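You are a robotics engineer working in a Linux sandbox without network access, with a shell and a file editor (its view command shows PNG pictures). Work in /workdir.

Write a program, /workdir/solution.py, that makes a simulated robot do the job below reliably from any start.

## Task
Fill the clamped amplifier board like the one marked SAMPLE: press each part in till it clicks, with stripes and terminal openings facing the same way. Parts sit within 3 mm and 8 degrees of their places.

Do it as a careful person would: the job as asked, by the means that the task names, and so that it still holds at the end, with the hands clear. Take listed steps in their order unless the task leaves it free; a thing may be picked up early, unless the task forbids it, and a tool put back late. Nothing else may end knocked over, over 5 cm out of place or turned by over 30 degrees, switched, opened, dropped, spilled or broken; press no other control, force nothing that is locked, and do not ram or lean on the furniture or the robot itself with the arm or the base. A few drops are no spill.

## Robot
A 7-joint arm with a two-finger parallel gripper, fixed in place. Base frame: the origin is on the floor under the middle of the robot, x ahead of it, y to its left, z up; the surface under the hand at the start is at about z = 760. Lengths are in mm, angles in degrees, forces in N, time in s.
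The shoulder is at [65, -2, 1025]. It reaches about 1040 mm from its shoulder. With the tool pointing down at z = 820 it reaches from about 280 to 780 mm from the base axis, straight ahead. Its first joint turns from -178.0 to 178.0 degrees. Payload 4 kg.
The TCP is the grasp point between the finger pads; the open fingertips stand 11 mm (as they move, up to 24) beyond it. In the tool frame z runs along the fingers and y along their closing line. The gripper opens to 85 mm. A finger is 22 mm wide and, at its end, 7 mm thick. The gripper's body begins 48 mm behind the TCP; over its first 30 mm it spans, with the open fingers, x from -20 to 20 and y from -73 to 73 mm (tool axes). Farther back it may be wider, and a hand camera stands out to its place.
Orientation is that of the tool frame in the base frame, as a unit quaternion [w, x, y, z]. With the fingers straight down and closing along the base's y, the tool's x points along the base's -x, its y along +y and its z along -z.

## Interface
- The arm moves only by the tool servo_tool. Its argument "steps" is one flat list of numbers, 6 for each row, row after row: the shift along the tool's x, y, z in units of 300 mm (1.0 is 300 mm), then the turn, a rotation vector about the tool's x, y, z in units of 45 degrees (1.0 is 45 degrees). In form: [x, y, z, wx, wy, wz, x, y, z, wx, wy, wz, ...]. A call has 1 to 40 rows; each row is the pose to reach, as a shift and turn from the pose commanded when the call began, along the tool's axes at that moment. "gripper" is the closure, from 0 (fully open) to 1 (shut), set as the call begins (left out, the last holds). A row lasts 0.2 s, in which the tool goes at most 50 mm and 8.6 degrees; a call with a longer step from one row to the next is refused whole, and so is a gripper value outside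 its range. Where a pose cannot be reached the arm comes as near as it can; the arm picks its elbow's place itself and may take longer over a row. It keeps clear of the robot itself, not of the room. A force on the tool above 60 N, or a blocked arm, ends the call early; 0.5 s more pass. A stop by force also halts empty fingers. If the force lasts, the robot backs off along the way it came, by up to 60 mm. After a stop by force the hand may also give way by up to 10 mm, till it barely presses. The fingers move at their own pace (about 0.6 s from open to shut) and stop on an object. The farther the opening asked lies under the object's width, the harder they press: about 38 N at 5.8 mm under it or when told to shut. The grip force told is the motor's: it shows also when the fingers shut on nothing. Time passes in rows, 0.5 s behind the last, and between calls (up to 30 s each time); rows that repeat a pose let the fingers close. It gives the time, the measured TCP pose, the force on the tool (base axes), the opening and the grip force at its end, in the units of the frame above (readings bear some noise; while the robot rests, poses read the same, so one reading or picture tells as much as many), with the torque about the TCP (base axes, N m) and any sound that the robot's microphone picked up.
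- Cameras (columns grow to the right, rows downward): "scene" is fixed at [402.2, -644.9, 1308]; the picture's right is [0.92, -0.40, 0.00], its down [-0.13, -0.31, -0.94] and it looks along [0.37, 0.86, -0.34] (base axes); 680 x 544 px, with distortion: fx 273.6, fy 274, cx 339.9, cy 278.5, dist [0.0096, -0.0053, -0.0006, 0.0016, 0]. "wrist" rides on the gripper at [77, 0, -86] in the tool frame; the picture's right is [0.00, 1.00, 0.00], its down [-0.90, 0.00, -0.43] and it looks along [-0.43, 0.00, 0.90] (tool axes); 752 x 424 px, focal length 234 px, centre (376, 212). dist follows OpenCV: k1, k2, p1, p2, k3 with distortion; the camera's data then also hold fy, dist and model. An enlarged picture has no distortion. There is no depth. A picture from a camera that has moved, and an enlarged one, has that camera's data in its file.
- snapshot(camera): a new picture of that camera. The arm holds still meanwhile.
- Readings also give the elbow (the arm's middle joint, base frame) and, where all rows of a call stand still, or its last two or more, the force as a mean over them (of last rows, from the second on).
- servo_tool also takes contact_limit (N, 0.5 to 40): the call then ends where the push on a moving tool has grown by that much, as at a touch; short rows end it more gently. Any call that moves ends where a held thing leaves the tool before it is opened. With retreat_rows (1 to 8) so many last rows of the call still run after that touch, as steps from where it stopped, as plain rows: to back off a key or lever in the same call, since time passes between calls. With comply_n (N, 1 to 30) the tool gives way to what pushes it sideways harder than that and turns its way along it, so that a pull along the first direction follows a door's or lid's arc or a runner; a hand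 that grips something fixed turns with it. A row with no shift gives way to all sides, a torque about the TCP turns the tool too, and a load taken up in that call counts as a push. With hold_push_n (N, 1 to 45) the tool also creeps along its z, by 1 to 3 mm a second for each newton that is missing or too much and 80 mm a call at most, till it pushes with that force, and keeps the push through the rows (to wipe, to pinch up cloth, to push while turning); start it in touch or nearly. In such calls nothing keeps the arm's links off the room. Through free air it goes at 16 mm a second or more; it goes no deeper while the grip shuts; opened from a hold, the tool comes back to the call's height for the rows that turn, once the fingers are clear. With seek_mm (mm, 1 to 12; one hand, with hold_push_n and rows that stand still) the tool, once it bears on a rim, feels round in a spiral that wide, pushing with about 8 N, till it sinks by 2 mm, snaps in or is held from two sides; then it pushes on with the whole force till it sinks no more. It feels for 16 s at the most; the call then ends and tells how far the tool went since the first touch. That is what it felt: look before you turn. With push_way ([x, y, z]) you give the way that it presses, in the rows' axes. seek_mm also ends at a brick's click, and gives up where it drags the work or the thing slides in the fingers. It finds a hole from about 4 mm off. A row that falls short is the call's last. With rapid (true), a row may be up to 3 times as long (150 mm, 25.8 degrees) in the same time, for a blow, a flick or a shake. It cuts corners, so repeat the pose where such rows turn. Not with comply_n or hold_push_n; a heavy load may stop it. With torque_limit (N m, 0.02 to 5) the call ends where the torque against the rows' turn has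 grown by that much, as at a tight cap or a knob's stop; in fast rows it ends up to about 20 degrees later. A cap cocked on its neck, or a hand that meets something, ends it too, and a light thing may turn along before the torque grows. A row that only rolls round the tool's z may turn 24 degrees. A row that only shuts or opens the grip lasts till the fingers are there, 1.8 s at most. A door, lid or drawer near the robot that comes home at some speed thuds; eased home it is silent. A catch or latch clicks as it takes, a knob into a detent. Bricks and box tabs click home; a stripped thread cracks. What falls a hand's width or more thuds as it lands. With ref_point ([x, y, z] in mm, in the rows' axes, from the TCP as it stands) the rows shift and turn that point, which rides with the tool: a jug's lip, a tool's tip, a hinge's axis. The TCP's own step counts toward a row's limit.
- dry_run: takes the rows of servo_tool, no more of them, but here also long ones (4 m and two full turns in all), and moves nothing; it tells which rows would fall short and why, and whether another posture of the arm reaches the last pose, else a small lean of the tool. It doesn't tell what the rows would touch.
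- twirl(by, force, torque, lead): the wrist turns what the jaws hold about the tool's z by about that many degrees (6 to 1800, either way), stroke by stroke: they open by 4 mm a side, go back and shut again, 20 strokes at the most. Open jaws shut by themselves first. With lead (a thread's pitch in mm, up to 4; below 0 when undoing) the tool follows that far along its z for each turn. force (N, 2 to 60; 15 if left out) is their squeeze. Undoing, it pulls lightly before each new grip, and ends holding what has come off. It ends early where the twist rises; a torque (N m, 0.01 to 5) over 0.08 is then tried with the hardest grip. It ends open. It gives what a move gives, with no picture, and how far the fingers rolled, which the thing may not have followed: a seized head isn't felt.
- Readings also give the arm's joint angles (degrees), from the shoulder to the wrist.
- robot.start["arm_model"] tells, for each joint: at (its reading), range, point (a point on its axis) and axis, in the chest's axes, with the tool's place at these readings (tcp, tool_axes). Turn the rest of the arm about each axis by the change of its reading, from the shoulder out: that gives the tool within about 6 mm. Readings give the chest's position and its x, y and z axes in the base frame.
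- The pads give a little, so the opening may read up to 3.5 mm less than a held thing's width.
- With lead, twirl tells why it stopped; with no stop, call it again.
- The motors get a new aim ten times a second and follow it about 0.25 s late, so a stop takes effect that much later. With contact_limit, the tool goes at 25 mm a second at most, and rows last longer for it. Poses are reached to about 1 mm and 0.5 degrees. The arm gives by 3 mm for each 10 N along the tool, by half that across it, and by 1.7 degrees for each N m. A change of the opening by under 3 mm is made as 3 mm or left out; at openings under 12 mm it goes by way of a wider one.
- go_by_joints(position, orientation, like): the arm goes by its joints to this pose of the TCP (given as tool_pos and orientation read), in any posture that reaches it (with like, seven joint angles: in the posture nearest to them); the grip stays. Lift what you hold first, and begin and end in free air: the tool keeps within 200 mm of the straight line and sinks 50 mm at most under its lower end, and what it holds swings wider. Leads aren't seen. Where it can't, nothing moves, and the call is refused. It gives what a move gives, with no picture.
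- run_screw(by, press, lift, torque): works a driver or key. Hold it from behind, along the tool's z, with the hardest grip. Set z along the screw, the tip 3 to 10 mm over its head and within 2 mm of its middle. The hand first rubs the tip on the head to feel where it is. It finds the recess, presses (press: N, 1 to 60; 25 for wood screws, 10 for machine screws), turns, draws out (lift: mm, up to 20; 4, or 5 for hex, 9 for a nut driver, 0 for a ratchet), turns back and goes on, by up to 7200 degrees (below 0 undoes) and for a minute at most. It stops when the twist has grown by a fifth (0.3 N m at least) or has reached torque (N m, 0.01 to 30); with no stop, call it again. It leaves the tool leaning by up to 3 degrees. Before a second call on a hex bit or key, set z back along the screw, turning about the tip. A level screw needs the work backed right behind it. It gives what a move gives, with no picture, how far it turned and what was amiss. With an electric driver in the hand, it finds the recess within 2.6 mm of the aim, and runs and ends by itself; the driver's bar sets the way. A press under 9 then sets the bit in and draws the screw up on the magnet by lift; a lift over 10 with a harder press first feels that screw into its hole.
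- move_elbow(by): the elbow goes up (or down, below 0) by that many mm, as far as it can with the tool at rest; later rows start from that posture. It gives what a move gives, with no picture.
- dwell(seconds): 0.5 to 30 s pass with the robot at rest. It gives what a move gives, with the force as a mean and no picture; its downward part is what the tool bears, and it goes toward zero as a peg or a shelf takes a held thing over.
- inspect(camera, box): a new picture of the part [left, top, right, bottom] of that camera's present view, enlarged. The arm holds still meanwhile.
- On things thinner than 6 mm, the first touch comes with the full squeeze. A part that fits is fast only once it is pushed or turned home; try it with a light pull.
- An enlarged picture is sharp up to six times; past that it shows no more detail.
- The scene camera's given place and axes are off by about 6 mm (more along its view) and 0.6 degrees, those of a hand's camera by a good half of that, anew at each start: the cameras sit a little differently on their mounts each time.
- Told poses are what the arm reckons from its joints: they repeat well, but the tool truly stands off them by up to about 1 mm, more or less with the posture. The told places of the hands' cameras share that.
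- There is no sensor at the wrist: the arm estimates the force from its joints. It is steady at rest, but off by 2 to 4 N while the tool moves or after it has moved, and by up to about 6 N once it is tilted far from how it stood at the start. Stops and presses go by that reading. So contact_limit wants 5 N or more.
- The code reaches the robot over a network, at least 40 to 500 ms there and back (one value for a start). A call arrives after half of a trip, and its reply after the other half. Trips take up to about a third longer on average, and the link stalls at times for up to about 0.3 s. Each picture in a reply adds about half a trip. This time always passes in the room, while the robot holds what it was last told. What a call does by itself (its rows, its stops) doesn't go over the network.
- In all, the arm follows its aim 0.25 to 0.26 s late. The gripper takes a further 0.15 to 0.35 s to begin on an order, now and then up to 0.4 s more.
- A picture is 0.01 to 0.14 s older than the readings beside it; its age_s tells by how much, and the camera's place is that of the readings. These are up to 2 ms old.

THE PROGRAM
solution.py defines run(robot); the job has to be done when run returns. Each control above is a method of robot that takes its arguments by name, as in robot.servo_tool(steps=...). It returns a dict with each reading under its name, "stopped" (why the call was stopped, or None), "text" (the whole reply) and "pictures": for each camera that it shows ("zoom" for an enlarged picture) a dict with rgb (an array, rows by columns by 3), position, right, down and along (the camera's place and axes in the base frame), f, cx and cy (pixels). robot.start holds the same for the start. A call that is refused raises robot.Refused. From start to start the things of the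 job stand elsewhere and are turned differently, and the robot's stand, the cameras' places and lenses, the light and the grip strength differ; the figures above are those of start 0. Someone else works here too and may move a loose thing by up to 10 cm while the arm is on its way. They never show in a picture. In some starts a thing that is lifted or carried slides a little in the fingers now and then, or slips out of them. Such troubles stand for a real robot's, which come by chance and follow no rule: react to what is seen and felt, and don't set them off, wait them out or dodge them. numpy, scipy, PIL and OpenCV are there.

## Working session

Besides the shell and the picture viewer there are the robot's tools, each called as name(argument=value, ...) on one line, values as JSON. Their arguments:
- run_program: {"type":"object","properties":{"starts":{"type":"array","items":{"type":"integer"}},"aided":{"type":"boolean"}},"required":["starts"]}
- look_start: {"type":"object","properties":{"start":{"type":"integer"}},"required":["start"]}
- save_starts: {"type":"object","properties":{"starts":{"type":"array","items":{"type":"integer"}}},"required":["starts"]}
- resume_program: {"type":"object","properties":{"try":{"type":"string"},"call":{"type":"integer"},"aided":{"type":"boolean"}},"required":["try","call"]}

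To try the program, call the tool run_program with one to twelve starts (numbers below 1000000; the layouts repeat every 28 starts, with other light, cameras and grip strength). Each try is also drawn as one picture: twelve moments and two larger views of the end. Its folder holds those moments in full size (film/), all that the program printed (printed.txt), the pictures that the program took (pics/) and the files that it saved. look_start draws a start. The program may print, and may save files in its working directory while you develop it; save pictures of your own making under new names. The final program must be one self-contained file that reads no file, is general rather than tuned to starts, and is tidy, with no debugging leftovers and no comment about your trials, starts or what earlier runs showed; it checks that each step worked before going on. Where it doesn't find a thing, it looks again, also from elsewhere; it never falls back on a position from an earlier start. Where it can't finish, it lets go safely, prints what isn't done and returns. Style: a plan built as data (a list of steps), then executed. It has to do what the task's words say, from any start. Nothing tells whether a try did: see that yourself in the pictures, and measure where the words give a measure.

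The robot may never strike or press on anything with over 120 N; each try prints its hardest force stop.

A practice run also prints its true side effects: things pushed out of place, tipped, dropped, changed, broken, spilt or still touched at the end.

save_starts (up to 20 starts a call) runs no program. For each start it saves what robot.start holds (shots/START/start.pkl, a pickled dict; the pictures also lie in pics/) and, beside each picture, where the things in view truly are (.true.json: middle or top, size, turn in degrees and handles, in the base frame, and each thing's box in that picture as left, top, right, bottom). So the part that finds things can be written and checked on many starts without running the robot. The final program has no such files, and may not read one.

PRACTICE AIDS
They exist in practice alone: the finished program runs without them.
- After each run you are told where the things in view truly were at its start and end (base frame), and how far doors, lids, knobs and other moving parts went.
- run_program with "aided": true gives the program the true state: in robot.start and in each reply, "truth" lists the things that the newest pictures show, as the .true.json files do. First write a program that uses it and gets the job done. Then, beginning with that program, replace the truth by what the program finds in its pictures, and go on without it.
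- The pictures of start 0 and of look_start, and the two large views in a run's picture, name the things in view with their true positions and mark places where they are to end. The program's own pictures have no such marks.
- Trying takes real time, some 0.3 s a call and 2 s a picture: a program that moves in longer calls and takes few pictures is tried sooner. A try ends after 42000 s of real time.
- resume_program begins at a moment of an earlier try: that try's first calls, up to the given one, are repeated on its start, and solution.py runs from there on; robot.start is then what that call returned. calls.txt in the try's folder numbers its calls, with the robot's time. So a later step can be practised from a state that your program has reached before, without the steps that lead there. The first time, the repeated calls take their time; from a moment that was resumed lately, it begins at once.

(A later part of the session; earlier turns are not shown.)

View /tmp/g.jpg

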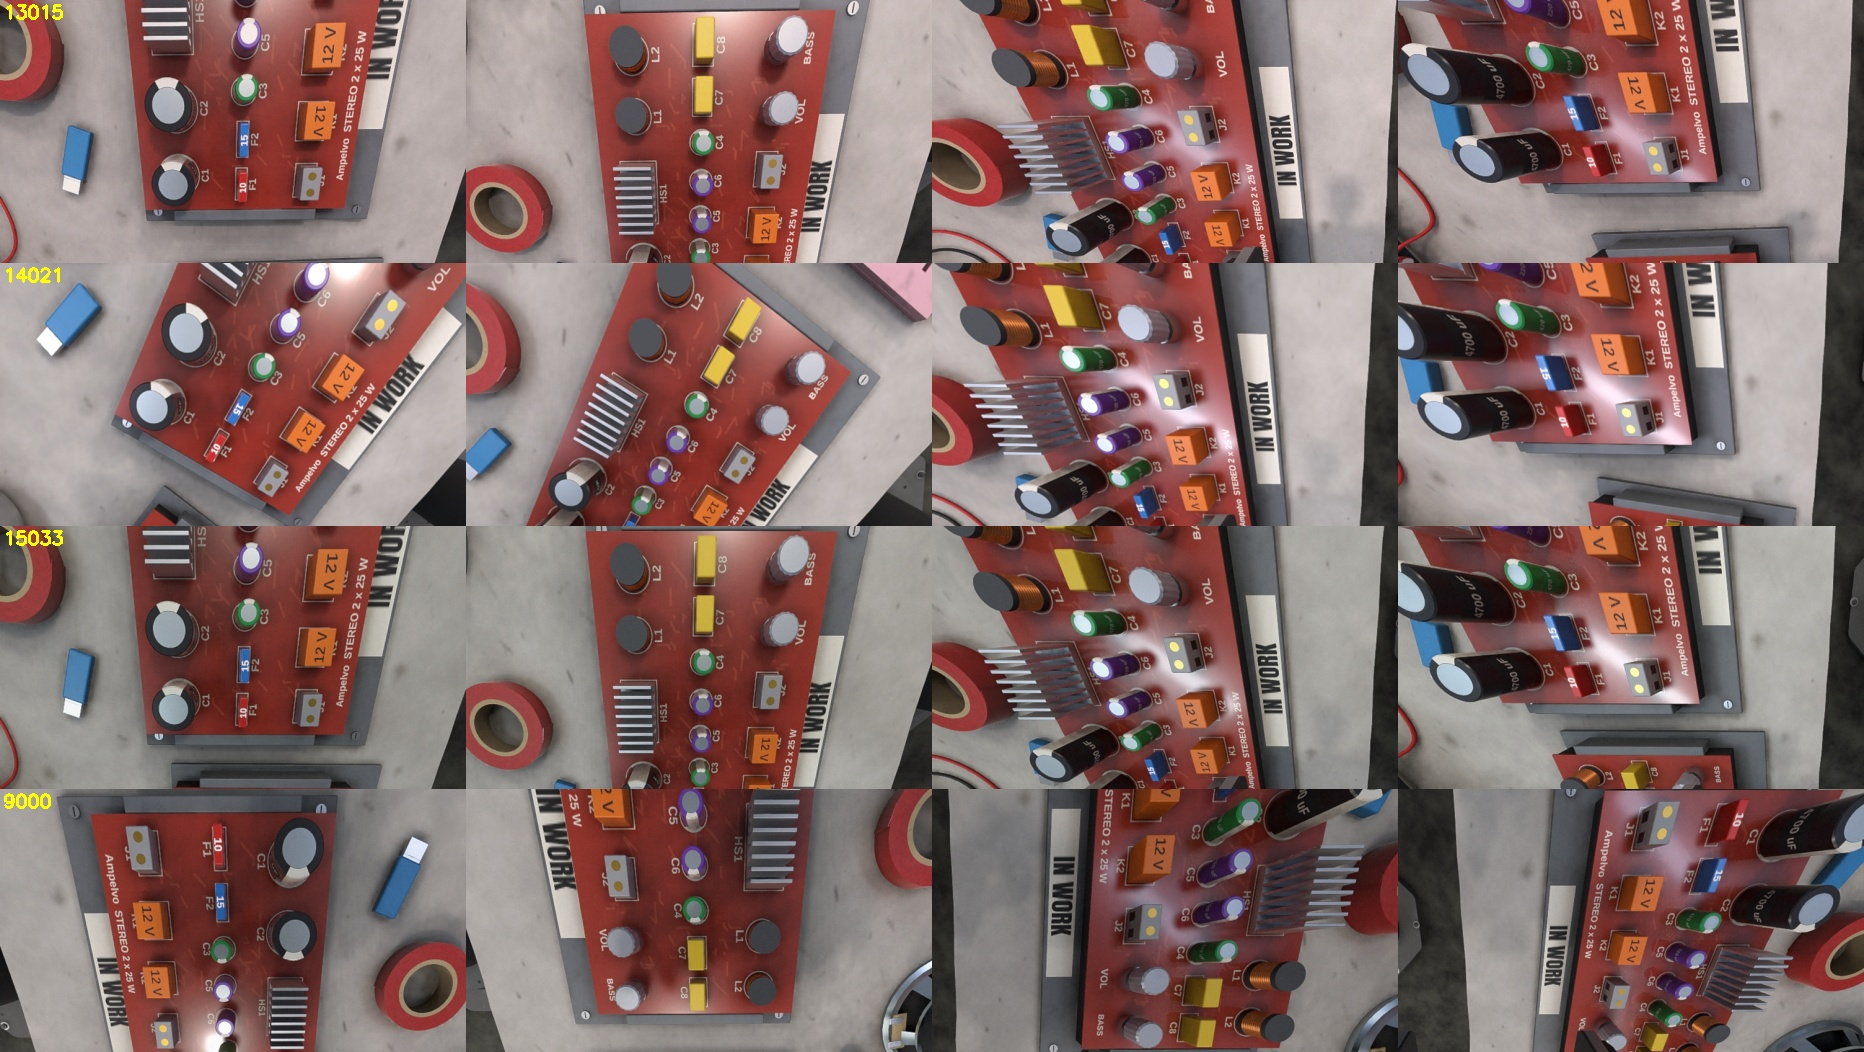

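run_program(starts=[16026,17016,18013,19023])

```text
start 16026: the program ran to its end; ended at 2835 s after 1156 calls; force stops 0; side effects: none; picture: runs/038_start16026/film.png
truly, at the start (base frame, mm): red plug fuse middle [606.0, 55.0, 763.0], turned 177.0 degrees; blue plug fuse middle [552.0, 103.0, 763.0], turned 150.0 degrees; yellow film capacitor middle [525.0, 428.0, 765.0], turned 65.0 degrees; yellow film capacitor middle [422.0, 238.0, 765.0], turned 172.0 degrees; grey terminal block middle [541.0, 319.0, 778.0], turned -45.0 degrees; grey terminal block middle [469.0, 368.0, 766.0], turned 118.0 degrees; orange relay middle [762.0, 196.0, 768.0], turned 113.0 degrees; orange relay middle [436.0, 336.0, 768.0], turned 95.0 degrees; copper choke middle [624.0, 354.0, 769.0], turned -55.0 degrees; copper choke middle [514.0, 145.0, 769.0], turned 86.0 degrees; slim green capacitor middle [367.0, 375.0, 771.0], turned 137.0 degrees; slim green capacitor middle [640.0, 224.0, 781.0], turned -126.0 degrees; slim purple capacitor middle [666.0, 179.0, 766.0], turned 4.0 degrees; slim purple capacitor middle [712.0, 229.0, 766.0], turned -126.0 degrees; heat sink middle [669.0, 80.0, 771.0], turned -4.0 degrees; large black capacitor middle [360.0, 298.0, 772.0], turned 160.0 degrees
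truly, at the end (base frame, mm): red plug fuse middle [319.0, 536.0, 786.0], turned -45.0 degrees; blue plug fuse middle [339.0, 516.0, 786.0], turned -45.0 degrees; yellow film capacitor middle [445.0, 410.0, 788.0], turned -45.0 degrees; yellow film capacitor middle [427.0, 429.0, 788.0], turned -45.0 degrees; grey terminal block middle [367.0, 428.0, 788.0], turned -46.0 degrees; grey terminal block middle [290.0, 504.0, 788.0], turned -45.0 degrees; orange relay middle [316.0, 479.0, 788.0], turned -45.0 degrees; orange relay middle [341.0, 453.0, 788.0], turned 135.0 degrees; copper choke middle [472.0, 443.0, 789.0], turned 133.0 degrees; copper choke middle [450.0, 465.0, 789.0], turned -45.0 degrees; slim green capacitor middle [358.0, 497.0, 790.0], turned -43.0 degrees; slim green capacitor middle [409.0, 446.0, 790.0], turned -45.0 degrees; slim purple capacitor middle [375.0, 480.0, 790.0], turned -43.0 degrees; slim purple capacitor middle [393.0, 463.0, 790.0], turned -45.0 degrees; heat sink middle [416.0, 499.0, 795.0], turned 135.0 degrees; large black capacitor middle [382.0, 533.0, 798.0], turned -45.0 degrees
all parts have clicked in

start 17016: the program ran to its end; ended at 3238 s after 1297 calls; force stops 0; side effects: none; picture: runs/038_start17016/film.png
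truly, at the start (base frame, mm): red plug fuse middle [523.0, 101.0, 763.0], turned -119.0 degrees; blue plug fuse middle [543.0, -178.0, 763.0], turned -96.0 degrees; yellow film capacitor middle [661.0, -211.0, 779.0], turned 116.0 degrees; yellow film capacitor middle [533.0, -139.0, 765.0], turned -97.0 degrees; grey terminal block middle [741.0, 22.0, 766.0], turned 35.0 degrees; grey terminal block middle [674.0, -312.0, 766.0], turned -49.0 degrees; orange relay middle [513.0, -271.0, 768.0], turned 114.0 degrees; orange relay middle [615.0, -149.0, 779.0], turned -166.0 degrees; copper choke middle [519.0, -37.0, 769.0], turned 146.0 degrees; copper choke middle [514.0, -181.0, 769.0], turned 64.0 degrees; slim green capacitor middle [738.0, -185.0, 766.0], turned -33.0 degrees; slim green capacitor middle [733.0, -105.0, 766.0], turned -5.0 degrees; slim purple capacitor middle [513.0, -77.0, 766.0], turned 85.0 degrees; slim purple capacitor middle [628.0, -335.0, 766.0], turned -89.0 degrees; heat sink middle [722.0, -297.0, 771.0], turned -151.0 degrees; large black capacitor middle [748.0, -36.0, 772.0], turned 43.0 degrees
truly, at the end (base frame, mm): red plug fuse middle [655.0, 203.0, 786.0], turned -90.0 degrees; blue plug fuse middle [655.0, 175.0, 786.0], turned -90.0 degrees; yellow film capacitor middle [655.0, 25.0, 788.0], turned 90.0 degrees; yellow film capacitor middle [655.0, 51.0, 788.0], turned -89.0 degrees; grey terminal block middle [612.0, 93.0, 788.0], turned -90.0 degrees; grey terminal block middle [612.0, 201.0, 788.0], turned -90.0 degrees; orange relay middle [612.0, 165.0, 788.0], turned 90.0 degrees; orange relay middle [612.0, 129.0, 788.0], turned 90.0 degrees; copper choke middle [697.0, 61.0, 789.0], turned -89.0 degrees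; copper choke middle [697.0, 29.0, 789.0], turned -92.0 degrees; slim green capacitor middle [655.0, 148.0, 790.0], turned -90.0 degrees; slim green capacitor middle [655.0, 76.0, 790.0], turned -89.0 degrees; slim purple capacitor middle [655.0, 100.0, 790.0], turned -89.0 degrees; slim purple capacitor middle [655.0, 124.0, 790.0], turned -90.0 degrees; heat sink middle [697.0, 108.0, 795.0], turned -90.0 degrees; large black capacitor middle [697.0, 197.0, 798.0], turned -90.0 degrees
fit K1: the arm was stopped on its way: stopped in row 18: the held thing left the tool; the commanded pose is now the measured one
fit C1: the large capacitor does not sit still in the fingers
fit J2: the arm was stopped on its way: stopped in row 8: the held thing left the tool; the commanded pose is now the measured one
fit K2: the relay does not sit still in the fingers
fit K2: the arm was stopped on its way: stopped in row 19: the held thing left the tool; the commanded pose is now the measured one
all parts have clicked in

start 18013: the program ran to its end; ended at 153 s after 77 calls; force stops 0; side effects: none; picture: runs/038_start18013/film.png
truly, at the start (base frame, mm): red plug fuse middle [397.0, 275.0, 763.0], turned -24.0 degrees; blue plug fuse middle [537.0, 441.0, 763.0], turned -90.0 degrees; yellow film capacitor middle [717.0, 215.0, 765.0], turned 39.0 degrees; yellow film capacitor middle [580.0, 401.0, 765.0], turned 114.0 degrees; grey terminal block middle [706.0, 256.0, 766.0], turned -143.0 degrees; grey terminal block middle [592.0, 111.0, 766.0], turned -148.0 degrees; orange relay middle [479.0, 209.0, 768.0], turned 115.0 degrees; orange relay middle [478.0, 508.0, 768.0], turned -92.0 degrees; copper choke middle [680.0, 295.0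, 769.0], turned 55.0 degrees; copper choke middle [411.0, 376.0, 769.0], turned -10.0 degrees; slim green capacitor middle [651.0, 121.0, 766.0], turned -154.0 degrees; slim green capacitor middle [362.0, 305.0, 766.0], turned 5.0 degrees; slim purple capacitor middle [447.0, 423.0, 766.0], turned 5.0 degrees; slim purple capacitor middle [506.0, 231.0, 782.0], turned -135.0 degrees; heat sink middle [636.0, 215.0, 771.0], turned -137.0 degrees; large black capacitor middle [514.0, 491.0, 772.0], turned 48.0 degrees
truly, at the end (base frame, mm): red plug fuse middle [397.0, 275.0, 763.0], turned -24.0 degrees; blue plug fuse middle [537.0, 441.0, 763.0], turned -90.0 degrees; yellow film capacitor middle [717.0, 215.0, 765.0], turned 39.0 degrees; yellow film capacitor middle [580.0, 401.0, 765.0], turned 114.0 degrees; grey terminal block middle [706.0, 256.0, 766.0], turned -143.0 degrees; grey terminal block middle [592.0, 111.0, 766.0], turned -148.0 degrees; orange relay middle [479.0, 209.0, 768.0], turned 115.0 degrees; orange relay middle [478.0, 508.0, 768.0], turned -92.0 degrees; copper choke middle [680.0, 295.0, 769.0], turned 55.0 degrees; copper choke middle [411.0, 376.0, 769.0], turned -10.0 degrees; slim green capacitor middle [651.0, 121.0, 766.0], turned -154.0 degrees; slim green capacitor middle [362.0, 305.0, 766.0], turned 5.0 degrees; slim purple capacitor middle [447.0, 423.0, 766.0], turned 5.0 degrees; slim purple capacitor middle [506.0, 231.0, 782.0], turned -135.0 degrees; heat sink middle [636.0, 215.0, 771.0], turned -137.0 degrees; large black capacitor middle [514.0, 491.0, 772.0], turned 48.0 degrees
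measure the bench: the arm was stopped on its way: it fell short
measure the bench: the arm was stopped on its way: it fell short
measure the bench: the arm was stopped on its way: it fell short
measure the bench: the arm was stopped on its way: it fell short
not done, still empty: C1, C2, HS1, L1, L2, F1, F2, C3, C5, C6, C4, C7, C8, J1, K1, K2, J2, VOL, BASS

start 19023: the program ran to its end; ended at 2530 s after 1105 calls; force stops 0; side effects: none; picture: runs/038_start19023/film.png
truly, at the start (base frame, mm): red plug fuse middle [704.0, 222.0, 763.0], turned 16.0 degrees; blue plug fuse middle [609.0, 122.0, 763.0], turned -34.0 degrees; yellow film capacitor middle [736.0, 186.0, 765.0], turned 13.0 degrees; yellow film capacitor middle [579.0, 96.0, 765.0], turned 66.0 degrees; grey terminal block middle [415.0, 248.0, 766.0], turned -3.0 degrees; grey terminal block middle [344.0, 328.0, 766.0], turned 61.0 degrees; orange relay middle [593.0, 380.0, 768.0], turned 139.0 degrees; orange relay middle [734.0, 247.0, 768.0], turned 49.0 degrees; copper choke middle [691.0, 167.0, 769.0], turned -168.0 degrees; copper choke middle [448.0, 213.0, 769.0], turned 125.0 degrees; slim green capacitor middle [527.0, 106.0, 766.0], turned -126.0 degrees; slim green capacitor middle [636.0, 76.0, 766.0], turned 140.0 degrees; slim purple capacitor middle [496.0, 166.0, 766.0], turned 124.0 degrees; slim purple capacitor middle [373.0, 293.0, 766.0], turned -155.0 degrees; heat sink middle [659.0, 263.0, 785.0], turned -45.0 degrees; large black capacitor middle [558.0, 464.0, 772.0], turned -4.0 degrees
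truly, at the end (base frame, mm): red plug fuse middle [320.0, 536.0, 786.0], turned 135.0 degrees; blue plug fuse middle [339.0, 516.0, 786.0], turned -45.0 degrees; yellow film capacitor middle [427.0, 429.0, 788.0], turned -45.0 degrees; yellow film capacitor middle [445.0, 410.0, 788.0], turned -44.0 degrees; grey terminal block middle [367.0, 428.0, 788.0], turned -44.0 degrees; grey terminal block middle [291.0, 504.0, 788.0], turned -45.0 degrees; orange relay middle [342.0, 453.0, 788.0], turned -45.0 degrees; orange relay middle [316.0, 479.0, 788.0], turned -45.0 degrees; copper choke middle [450.0, 465.0, 789.0], turned -45.0 degrees; copper choke middle [472.0, 443.0, 789.0], turned -45.0 degrees; slim green capacitor middle [359.0, 497.0, 790.0], turned -46.0 degrees; slim green capacitor middle [409.0, 446.0, 790.0], turned -45.0 degrees; slim purple capacitor middle [392.0, 463.0, 790.0], turned -45.0 degrees; slim purple capacitor middle [375.0, 480.0, 790.0], turned -45.0 degrees; heat sink middle [416.0, 499.0, 795.0], turned -45.0 degrees; large black capacitor middle [382.0, 533.0, 798.0], turned -44.0 degrees
fit C1: the arm was stopped on its way: stopped in row 6: the held thing left the tool; the commanded pose is now the measured one
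fit F1: the arm was stopped on its way: stopped in row 8: the held thing left the tool; the commanded pose is now the measured one
all parts have clicked in
```

```bash
cd /workdir; cat runs/038_start18013/calls.txt | tr '\n' ';' ; echo; cat src/p1_base.py
```

```text
1 5.7 s servo_tool;2 5.9 s snapshot;3 8.2 s servo_tool;4 8.4 s snapshot;5 11.4 s servo_tool;6 11.7 s snapshot;7 13.9 s servo_tool;8 14.4 s snapshot;9 18.6 s servo_tool;10 18.9 s snapshot;11 21.1 s servo_tool;12 21.4 s snapshot;13 27.2 s servo_tool;14 27.5 s snapshot;15 29.9 s servo_tool;16 30.1 s snapshot;17 34.6 s servo_tool;18 35.5 s servo_tool;19 37.1 s servo_tool;20 40.3 s servo_tool;21 40.6 s snapshot;22 42.8 s servo_tool;23 43.1 s snapshot;24 46.1 s servo_tool;25 46.4 s snapshot;26 48.7 s servo_tool;27 49.0 s snapshot;28 53.2 s servo_tool;29 53.5 s snapshot;30 55.7 s servo_tool;31 56.0 s snapshot;32 61.8 s servo_tool;33 62.0 s snapshot;34 64.3 s servo_tool;35 64.5 s snapshot;36 69.0 s servo_tool;37 74.0 s servo_tool;38 75.5 s servo_tool;39 78.7 s servo_tool;40 79.0 s snapshot;41 81.2 s servo_tool;42 81.5 s snapshot;43 84.5 s servo_tool;44 84.8 s snapshot;45 87.0 s servo_tool;46 87.3 s snapshot;47 92.6 s servo_tool;48 92.8 s snapshot;49 95.1 s servo_tool;50 95.4 s snapshot;51 101.2 s servo_tool;52 101.5 s snapshot;53 103.8 s servo_tool;54 104.2 s snapshot;55 108.7 s servo_tool;56 111.9 s servo_tool;57 113.5 s servo_tool;58 116.6 s servo_tool;59 116.9 s snapshot;60 119.2 s servo_tool;61 119.5 s snapshot;62 122.5 s servo_tool;63 122.8 s snapshot;64 125.0 s servo_tool;65 125.3 s snapshot;66 130.6 s servo_tool;67 130.9 s snapshot;68 133.2 s servo_tool;69 133.5 s snapshot;70 139.3 s servo_tool;71 139.6 s snapshot;72 141.9 s servo_tool;73 142.2 s snapshot;74 146.7 s servo_tool;75 149.8 s servo_tool;76 151.4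 s servo_tool;77 153.0 s servo_tool;
"""Fills the clamped amplifier board like the sample beside it.

The hand's camera measures the board, reads the sample and finds the parts by fitting their shapes to its pictures.
A part that lies on its side is laid on the foam, taken at a slant, stood in a slot and taken again from above.
Each part is then felt into its holes and pressed till it clicks, and the board is compared with the sample.
Lengths are in mm, angles in degrees.
"""

from contextlib import suppress
from functools import cache, cached_property, partial
from itertools import islice, product

import cv2
import numpy as np
from scipy import ndimage
from scipy.optimize import least_squares
from scipy.spatial import cKDTree
from scipy.spatial.transform import Rotation

# ---------------------------------------------------------------- geometry

X, Y, Z = np.eye(3)
DOWN = np.diag([-1.0, 1.0, -1.0])


class Trouble(Exception):
    """A step did not work out; the scene has to be looked at afresh."""


def rot(vector):
    """Rotation matrices from rotation vectors in degrees."""
    return Rotation.from_rotvec(np.radians(vector)).as_matrix()


def rotvec(matrix):
    return np.degrees(Rotation.from_matrix(matrix).as_rotvec())


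def about(axis, degrees):
    return rot(np.multiply.outer(degrees, axis))


def unit(v):
    return v / np.maximum(np.linalg.norm(v, axis=-1, keepdims=True), 1e-9)


def wrap(degrees, period=360.0):
    return (degrees + period / 2) % period - period / 2


def heading(v):
    return np.degrees(np.arctan2(v[1], v[0]))


def angle(a, b):
    return np.degrees(np.arccos(np.clip(unit(a) @ unit(b), -1, 1)))


def shortest_turn(a, b):
    """Rotation vector that takes direction a to direction b."""
    return unit(np.cross(a, b)) * angle(a, b)


class Pose:
    """A rigid transform: origin p and axes R."""

    def __init__(self, p=(0, 0, 0), R=np.eye(3)):
        self.p, self.R = np.array(p, float), np.array(R, float)

    def __matmul__(self, other):
        if isinstance(other, Pose):
            return Pose(self.p + self.R @ other.p, self.R @ other.R)
        return np.asarray(other, float) @ self.R.T + self.p

    def inv(self):
        return Pose(-self.R.T @ self.p, self.R.T)

    def shifted(self, shift):
        return Pose(self.p + shift, self.R)

    def nudged(self, step):
        """Shifted by step[:3] and turned about its own origin by step[3:], both in outer axes."""
        return Pose(self.p + step[:3], rot(step[3:]) @ self.R)

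    def at_height(self, z):
        return Pose([*self.p[:2], z], self.R)


def angle_between(a, b):
    """By how many degrees two poses are turned against each other."""
    return np.degrees(np.arccos(np.clip(((a.R * b.R).sum() - 1) / 2, -1, 1)))


def tool_axes(yaw, lean=0.0):
    """Fingers down, camera toward yaw + 180; a positive lean lifts the camera's side."""
    return about(Z, yaw) @ about(Y, lean) @ DOWN


def swing_twist(R):
    """Splits a tool orientation into a tilt (rotation vector) and a yaw."""
    swing = shortest_turn(-Z, R[:, 2])
    return swing, heading((rot(-swing) @ R @ DOWN)[:, 0])


# ---------------------------------------------------------------- arm


class Kinematics:
    """The arm's joint model, for telling beforehand which poses are within easy reach."""

    def __init__(self, start):
        model = start["arm_model"]
        chest = Pose(start["chest position"], np.array(start["chest axes"]).T)
        self.zero = np.array(model["at"])
        self.low, self.high = np.array(model["range"]).T
        self.points = chest @ model["point"]
        self.axes = unit(np.array(model["axis"]) @ chest.R.T)
        self.tool = chest @ Pose(model["tcp"], rot(rotvec(np.array(model["tool_axes"]).T)))
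        self.shoulder, self.wrist = np.r_[self.points[0, :2], self.points[1, 2]], self.tool.inv() @ self.points[5]
        self.span = np.linalg.norm(np.diff(self.points[1::2], axis=0), axis=1).sum() - 8

    def forward(self, joints):
        """The tool's pose and its Jacobian, with turns in degrees."""
        turns = rot(self.axes * (joints - self.zero)[:, None])
        R, p, axes, points = np.eye(3), np.zeros(3), [], []
        for turn, axis, point in zip(turns, self.axes, self.points):
            axes.append(R @ axis)
            points.append(p + R @ point)
            R = R @ turn
            p = points[-1] - R @ point
        tool, axes = Pose(p, R) @ self.tool, np.array(axes)
        return tool, np.hstack([np.radians(np.cross(axes, tool.p - points)), axes]).T

    def follow(self, joints, poses, twisting=False):
        """Joint angles after tracking the poses, and the least margin to a limit on the way.

        Unless the arm may twist, a straight wrist and the ends of the last joint's range count as limits.
        """
        weight = np.array([0.2, 0.2, 0.2, 1, 1, 1])
        joints, margin = np.array(joints, float), np.inf
        for goal in poses:
            for _ in range(12):
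                tool, jacobian = self.forward(joints)
                error = weight * np.r_[goal.p - tool.p, rotvec(goal.R @ tool.R.T)]
                if np.abs(error).max() < 0.1:
                    break
                J = weight[:, None] * jacobian
                inverse = J.T @ np.linalg.inv(J @ J.T + 0.003 * np.eye(6))
                step = inverse @ error
                joints = joints + step * min(1, 25 / np.abs(step).max())
            else:
                return joints, -np.inf
            room = np.minimum(joints - self.low, self.high - joints)
            margin = min(margin, room[:6].min(), joints[3] - 17, np.inf if twisting else joints[5] - 6)
        return joints, margin if twisting else min(margin, room[6] - 20)

    def seed(self, pose):
        """A rough elbow-up posture for the pose."""
        azimuth = heading(pose.p)
        return np.array([azimuth, 50, 0, 65, 0, 65, wrap(swing_twist(pose.R)[1] - azimuth + 180)])

    def margin(self, *poses, twisting=False):
        """How many degrees the joints keep from their limits through these poses."""
        return self.follow(self.seed(poses[0]), poses, twisting)[1]

    def within_reach(self, pose):
        """The pose, drawn toward the base as far as is needed to keep the elbow bent."""
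        *level, height = pose @ self.wrist - self.shoulder
        excess = np.hypot(*level) - np.sqrt(max(self.span ** 2 - height ** 2, 0))
        return pose.shifted(-max(excess, 0) * unit(np.r_[level, 0]))


def blend(a, b, laps=0, step=40.0, turn=7.5):
    """Poses along the straight way from a to b, with extra whole turns of the yaw."""
    (swing_a, yaw_a), (swing_b, yaw_b) = swing_twist(a.R), swing_twist(b.R)
    twist = wrap(yaw_b - yaw_a) + 360 * laps
    turning = abs(twist) + np.linalg.norm(swing_b - swing_a)
    count = int(np.ceil(max(1, np.linalg.norm(b.p - a.p) / step, turning / turn)))
    return [Pose(a.p + t * (b.p - a.p), rot(swing_a + t * (swing_b - swing_a)) @ tool_axes(yaw_a + t * twist))
            for t in np.arange(1, count + 1) / count]


SHORT = "it fell short"
MOUNT = Pose([76.8, 0, -85.9], about(Y, -25.5) @ about(Z, 90))  # the camera's usual pose in the tool frame


class Arm:
    """Moves the tool along poses given in the base frame.

    `aim` is the pose that was last commanded; `clicks` counts the parts heard to go home, less those that came out.
    """

    def __init__(self, robot):
        self.robot = robot
        self.kinematics = Kinematics(robot.start)
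        self.bias, self.clicks, self.touched = np.zeros(3), 0, False
        self.normal, self.sums = 0.1 * np.eye(6), np.zeros(6)
        self.note(robot.start)
        self.aim, self.samples = self.pose, 1

    def note(self, reply):
        w, x, y, z = reply["orientation"]
        self.reading = np.array(reply["tool_pos"])
        self.pose = Pose(self.reading + self.bias, Rotation.from_quat([x, y, z, w]).as_matrix())
        self.joints = np.array(reply["joint angles"])
        self.opening = reply["opening"]
        heard = str(reply.get("heard"))
        self.clicks += heard.count("snap") + heard.count("click") - heard.count("pop")

    def adjust(self, camera):
        """The tool's pose as the camera's told pose gives it, which is finer than the readings.

        The readings have a bias, and the camera may be told to sit off its usual place; both are fitted as they go.
        """
        tool = camera @ MOUNT.inv()
        slopes = np.hstack([np.eye(3), tool.R])
        self.normal += slopes.T @ slopes
        self.sums += slopes.T @ (tool.p - self.reading)
        self.bias, offset = np.linalg.solve(self.normal, self.sums).reshape(2, 3)
        self.pose = tool.shifted(-tool.R @ offset)
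        return self.pose

    def run(self, poses, **options):
        """Runs the poses as rows; returns why that was stopped, or None."""
        for first in range(0, len(poses), 40):
            rows = [self.aim.inv() @ pose for pose in poses[first:first + 40]]
            steps = np.concatenate([np.r_[row.p / 300, rotvec(row.R) / 45] for row in rows])
            reply = self.robot.servo_tool(steps=steps.tolist(), **options)
            self.note(reply)
            self.aim = poses[first + len(rows) - 1]
            if reply["stopped"] or np.linalg.norm(self.aim.p - self.pose.p) > 8:
                self.aim, self.samples = self.pose, 0
                return reply["stopped"] or SHORT
        return None

    def way(self, goal, step=40.0):
        """Rows straight to the goal, turning the way round that the wrist allows."""
        twist = wrap(swing_twist(goal.R)[1] - swing_twist(self.aim.R)[1])
        options = []
        for laps in (0, -np.sign(twist)):
            rows = [*map(self.kinematics.within_reach, blend(self.aim, goal, laps, step)[:-1]), goal]
            joints, margin = self.kinematics.follow(self.joints, rows[:-1:2] + rows[-1:])
            options.append((abs(joints[6]) + 500 * (margin < -30), rows))
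            if options[-1][0] < 155:
                break
        return min(options, key=lambda option: option[0])[1]

    def settle(self):
        """In free air the readings tell what pose is commanded."""
        error = np.r_[self.pose.p - self.aim.p, rotvec(self.pose.R @ self.aim.R.T)]
        self.samples = 1 if np.abs(error).max() > 1.6 else min(self.samples + 1, 4)
        self.aim = self.aim.nudged(error / self.samples)

    def move(self, goal, route=None, **options):
        """Goes through free air, straight or by the rows that `route` makes for the goal."""
        for _ in range(2):
            stopped = self.run((route or self.way)(goal) + [goal] * 2, **options)
            if stopped != SHORT:
                break
        if stopped:
            raise Trouble(f"the arm was stopped on its way: {stopped}")
        self.settle()

    def lower(self, goal, past=0.0, limit=6.0, up=Z):
        """Goes down to `past` mm beyond the goal, or to a touch; returns the height left above the goal."""
        start = (self.aim.p - goal.p) @ up
        heights = np.r_[np.arange(start - 3, 9, -3), np.arange(min(start - 1, 8), -past, -1.0), -past]
        self.touched = bool(self.run([goal.shifted(height * up) for height in heights], contact_limit=limit))
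        left = (self.pose.p - goal.p) @ up
        if self.touched:
            self.aim = goal.shifted(left * up)
        return left

    def rise(self, height):
        """Goes straight up, gently at first."""
        steps = [z for z in (2, 5, 10, 18, 30, 55, 80, 110) if z < height] + [height]
        stopped = self.run([self.kinematics.within_reach(self.aim.shifted(z * Z)) for z in steps])
        if stopped not in (None, SHORT):
            raise Trouble(f"the arm could not rise: {stopped}")

    def push(self):
        """Presses down on what it touches till a click is heard: slowly, then with a little more swing."""
        clicks = self.clicks
        for step in (2, 3):
            stopped = self.run([self.aim.shifted(-depth * Z) for depth in range(step, 25, step)], contact_limit=40)
            if self.clicks > clicks or not stopped:
                return

    def seek(self, force):
        """Feels round for an opening underneath and pushes down into it."""
        self.run([self.aim] * 2, hold_push_n=force, seek_mm=3, push_way=(-self.aim.R[2]).tolist())
        self.aim, self.samples = self.pose, 0

    def open_to(self, opening):
        self.run([self.aim], gripper=closure(opening))

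    def raise_elbow(self):
        if abs(self.joints[2]) > 25:
            self.note(self.robot.move_elbow(by=150))

    def unwind(self, point):
        """Takes up the plain elbow-up posture, with the fingers down at that point."""
        home = Pose(point, tool_axes(heading(point) + 180))
        joints = self.kinematics.follow(self.kinematics.seed(home), [home])[0]
        x, y, z, w = Rotation.from_matrix(home.R).as_quat().tolist()
        self.note(self.robot.go_by_joints(position=home.p.tolist(), orientation=[w, x, y, z], like=joints.tolist()))
        self.aim, self.samples = self.pose, 0


def closure(opening):
    """The gripper's setting for an opening."""
    return float(np.clip(1 - (opening - 0.4) / 85, 0, 1))
```

View /workdir/runs/038_start18013/film.png

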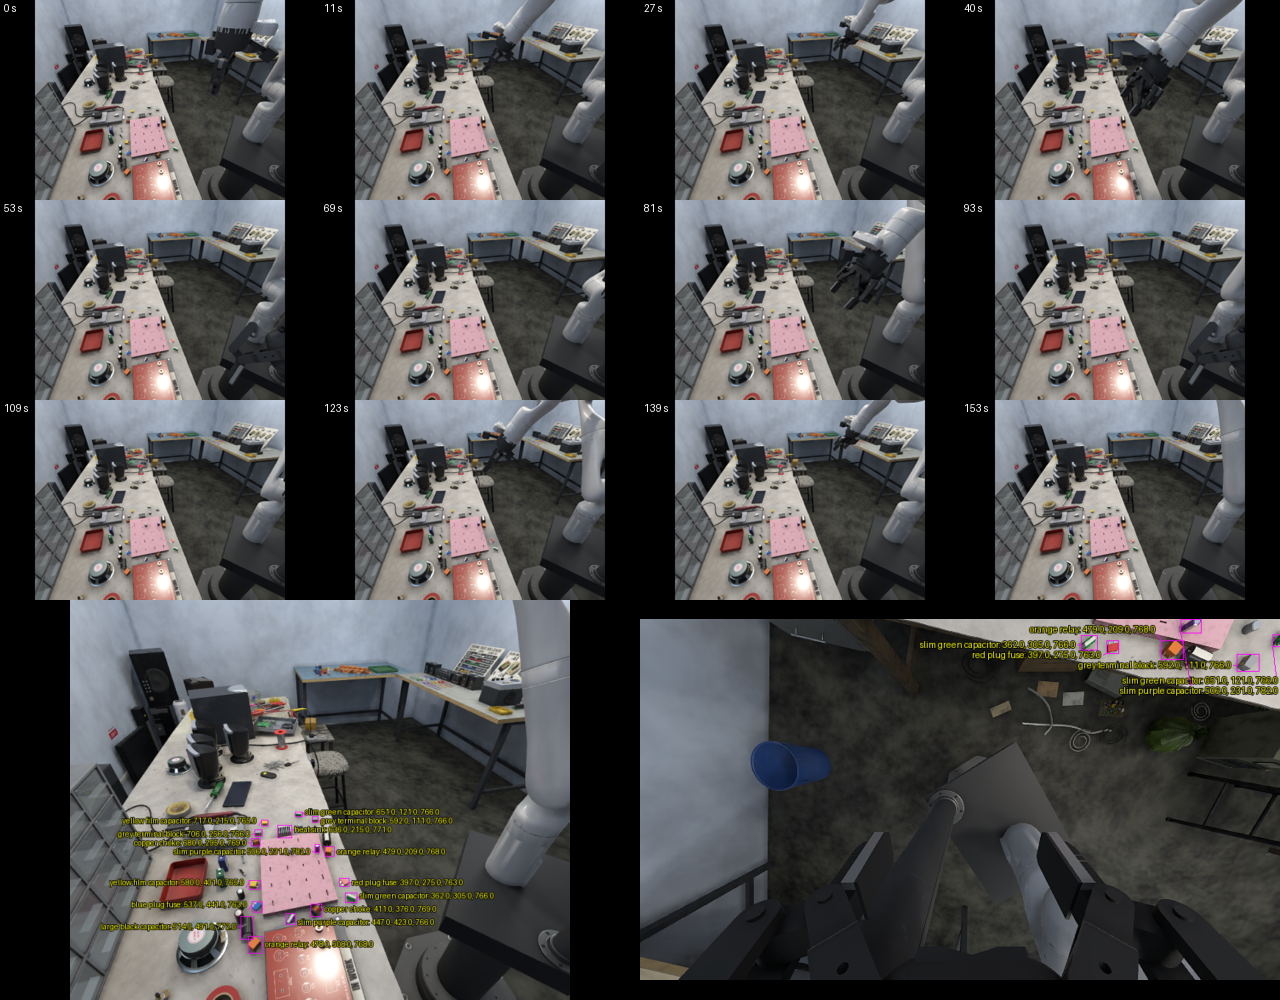

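```bash
cd /workdir; cat src/p6_eyes.py
```

```text
# ---------------------------------------------------------------- looking

TRAVEL = 105.0


class Hand:
    """The arm with its camera, moving over the bench; `load` outlines what it holds, in the tool frame."""

    def __init__(self, robot):
        self.robot, self.arm = robot, Arm(robot)
        self.correction, self.balance = Pose(), 1.0
        self.bench = self.obstacles = self.load = None
        self.table = TABLE_GUESS

    def picture(self, target, half):
        """A picture from where the camera is, enlarged to `half` mm round the target."""
        local = (self.arm.pose @ MOUNT @ self.correction).inv() @ target
        size = np.array([WIDTH, HEIGHT])
        reach = np.round(size / 2 * np.clip(half * FOCAL / max(local[2], 1) / (HEIGHT / 2), 1 / 6, 1))
        middle = np.round(np.clip(local[:2] / max(local[2], 1) * FOCAL + size / 2, reach, size - reach))
        box = np.r_[middle - reach, middle + reach].astype(int).tolist()
        view = View(self.robot.inspect(camera="wrist", box=box)["pictures"]["zoom"], self.correction, self.balance)
        view.tool = self.arm.adjust(view.told)
        furniture = self.bench.blocks + self.bench.pots if self.bench else []
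        return view.furnish(furniture + hand_boxes(view.tool, self.arm.opening), target)

    def least_height(self, tool):
        """How low the tool may pass there. A load is carried low, so that it cannot fall far."""
        if self.load is None:
            points, gap, floor = np.vstack(undersides(tool.R, 85)) + tool.p, 15, self.table + 60
        else:
            points = np.vstack([np.vstack(undersides(tool.R, self.arm.opening)) + tool.p, tool @ self.load])
            gap, floor = 7, self.table + 22
        tops = floor if self.obstacles is None else np.maximum(self.obstacles.at(points), floor)
        return tool.p[2] + (tops + gap - points[:, 2]).max()

    def route(self, goal):
        """Rows that go up, over all that is on the way, and down to the goal."""
        step = 38.0 if self.load is None else 22.0
        rows = [self.arm.aim] + self.arm.way(goal, step)
        least = ndimage.maximum_filter1d([self.least_height(row) for row in rows], 3)
        heights, order = np.maximum(least, [row.p[2] for row in rows]), np.arange(len(rows))
        heights = (heights - 0.8 * step * np.abs(order - order[:, None])).max(1)
        rows = [self.arm.kinematics.within_reach(row.at_height(height)) for row, height in zip(rows, heights)]
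        return blend(self.arm.aim, rows[0], step=step) + rows + blend(rows[-1], goal, step=step)

    def travel(self, goal, **options):
        self.arm.move(goal, self.route, **options)

    def viewpoint(self, target, eye):
        """A tool pose that shows the target from about there, with little turning."""
        outward = unit(eye * [1, 1, 0])
        present = swing_twist(self.arm.aim.R)[1]
        for retreat in range(0, 200, 20):
            spot = eye + retreat * (0.5 * Z - outward)
            options = []
            for turn, lean, nod in product(range(-180, 180, 30), (0, 15, 30), (0, 15, -15)):
                R = about(np.cross(outward, Z), lean) @ tool_axes(present + turn, nod)
                tool = Pose(spot - R @ MOUNT.p, R)
                x, y, z = (tool @ MOUNT).inv() @ target
                if z > 0 and abs(x) < 1.05 * z and -0.68 * z < y < 0.02 * z:
                    options.append((abs(turn) + 2 * lean + 2 * abs(nod), tool))
            for _, tool in sorted(options, key=lambda option: option[0])[:25]:
                high = tool.p[2] > max(self.table + 80, self.least_height(tool) - 3)
                if high and self.arm.kinematics.margin(tool) > 8:
                    return tool
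        raise Trouble("a place is out of the camera's reach")

    def look(self, target, eye, half):
        self.travel(self.viewpoint(target, eye), gripper=float(self.load is not None))
        return self.picture(target, half)

    def get_clear(self):
        """Rises from wherever the hand is, as far as the arm will go, and unwinds the arm if it is twisted."""
        arm = self.arm
        arm.rise(np.clip(self.table + TRAVEL - arm.aim.p[2], 15, 120))
        if (np.abs(arm.joints[[2, 4, 5, 6]]) > [55, 80, 112, 165]).any() or arm.joints[3] < 12:
            home = unit(arm.aim.p * [1, 1, 0]) * 500 + (self.table + 280) * Z
            arm.run(blend(arm.aim, Pose(home, tool_axes(swing_twist(arm.aim.R)[1]))))
            arm.unwind(home)

    def aim_camera(self, eye, turn, lean, roll=0.0):
        """Takes the camera to a point, turned by `turn` from the side away from the robot."""
        R = tool_axes(heading(eye) + 180 + turn, lean) @ about(X, roll)
        goal = Pose(eye - R @ MOUNT.p, R)
        if self.arm.kinematics.margin(goal) < 4:
            return False
        self.arm.move(goal, gripper=0.0)
        return True

    def overview(self):
        """Rough poses of the foam and the board beside it, from high above."""
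        for turn, reach in product((0, -30, 30, -70, 70, -110, 110), (540, 440)):
            azimuth = heading(self.robot.start["tool_pos"]) + turn
            if not self.aim_camera(about(Z, azimuth) @ [reach, 0, self.table + 440], 0, 35):
                continue
            picture = self.robot.snapshot(camera="wrist")["pictures"]["wrist"]
            self.balance = white_balance(picture["rgb"])
            view = View(picture, balance=self.balance)
            for foam, board in product(slabs(view, pink, self.table + FOAM_LEVEL, FOAM_SIZE),
                                       slabs(view, crimson, self.table + BOARD_LEVEL, BOARD_SIZE)):
                if np.linalg.norm(foam.p - board.p) < 400:
                    return facing_along(foam, foam.p - board.p), facing_along(board, foam.p - board.p)
        raise Trouble("the foam and the board are not to be seen")

    def learn_bench(self):
        """Measures the camera's mount and the furniture."""
        foam, board = self.overview()
        views = []
        for turn, lean, roll in ((90, 0, 0), (70, 25, -20), (0, 0, 0), (0, 40, 0), (-20, 20, 25), (-90, 0, 0),
                                 (-90, 45, 0), (-110, -15, 0), (-160, 0, 0), (-45, -10, -15), (40, -15, 15),
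                                 (0, -20, 0)):
            R = tool_axes(heading(board.p) + 180 + turn, lean) @ about(X, roll)
            if len(views) < 7 and self.aim_camera(board.p - 215 * R @ about(Y, -8) @ Z, turn, lean, roll):
                views.append(self.picture(board.p, 105))
        self.correction, board = calibrate(views, board)
        self.table = board.p[2] - BOARD_LEVEL
        self.bench = Bench(board, foam, -300)
        views = [self.look(foam @ [0, y, 0], foam @ [x, y, 240], 125) for x, y in ((-40, -90), (40, -20))]
        self.bench = Bench(board, self.fit_foam(views, (12, 6, 3, 1.5, 1)), table_edge(board, views))
        self.obstacles = Relief(board, self.table + 60)

    def find_sample(self):
        """The rough pose of the other red board: from a picture that shows all of it, or else most of it."""
        board, views = self.bench.board, []

        def seen(view, whole):
            return [facing_along(model, board.R[:, 0]) for model in slabs(view, crimson, board.p[2], BOARD_SIZE, whole)
                    if np.linalg.norm(model.p - board.p) > 140]
        for spot in [-280, -20, 0], [-240, 30, 0], [-400, -20, 0], [-100, 150, 0], [550, 0, 0]:
            views.append(self.look(board @ spot, board @ np.add(spot, [0, -40, 380]), 260))
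            for model in seen(views[-1], True):
                return model
        for view in views:
            for model in seen(view, False):
                return model
        raise Trouble("the sample is not to be seen")

    def fit_foam(self, views, reaches):
        return refine(outline(*FOAM_SIZE), self.bench.foam, views, (20, 20, 0.01, 0.01, 0.01, 5), reaches=reaches)[0]

    def look_at_foam(self):
        """Measures anew where the foam lies, from farther off if it has been moved; returns a picture of it."""
        foam, board, edge = self.bench.foam, self.bench.board, self.bench.edge
        view = self.look(foam.p, foam @ [0, 0, 215], 110)
        if (pink(view.rgb) & view.backdrop("table")).sum() > 1500 * view.zoom ** 2:
            for pose in slabs(self.look(foam.p, foam @ [0, -60, 360], 300), pink, foam.p[2], FOAM_SIZE):
                self.bench = Bench(board, facing_along(pose, foam.R[:, 0]), edge)
                view = self.look(pose.p, pose @ [0, 0, 215], 110)
        self.bench = Bench(board, self.fit_foam([view], (12, 5, 2.5, 1.5, 1)), edge)
        return view

    def look_into_corners(self):
        """Closer pictures of the foam's four quarters."""
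        foam = self.bench.foam
        return [self.look(foam @ corner, foam @ (corner + 200 * Z), 80) for corner in rectangle(130, 90)]

    def look_over(self, board):
        """Pictures of a board with parts on it, from above and from the front."""
        sights = (([-55, 10, 10], [-50, 20, 220]), ([45, 5, 10], [45, 15, 220]),
                  ([20, -20, 10], [45, -135, 170]), ([-70, -20, 10], [-55, -135, 170]))
        return [self.look(board @ target, board @ eye, 80) for target, eye in sights]

    def look_round(self, point, again):
        """Pictures of what lies about a point, from four sides, or else from six and at a slant."""
        offsets = circle(170, 6, 180) if again else circle(90, 4, 200)
        return [self.look(point, point + offset, 110) for offset in offsets]

    def survey(self, wide):
        """Pictures of all the table round the foam; a wide survey takes in more, and from other places."""
        foam, views = self.bench.foam, []
        xs = (-340, -225, -110, 0, 115, 230) if wide else (-270, -160, -50, 65, 180)
        for row, y in enumerate((-150, -50, 50, 150) if wide else (-120, 0, 120)):
            for x in xs[::1 - 2 * (row % 2)]:
                views.append(self.look(foam @ [0.9 * x, 0.8 * y + 10, -10], foam @ [x, y, 225], 130))
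        return views
```

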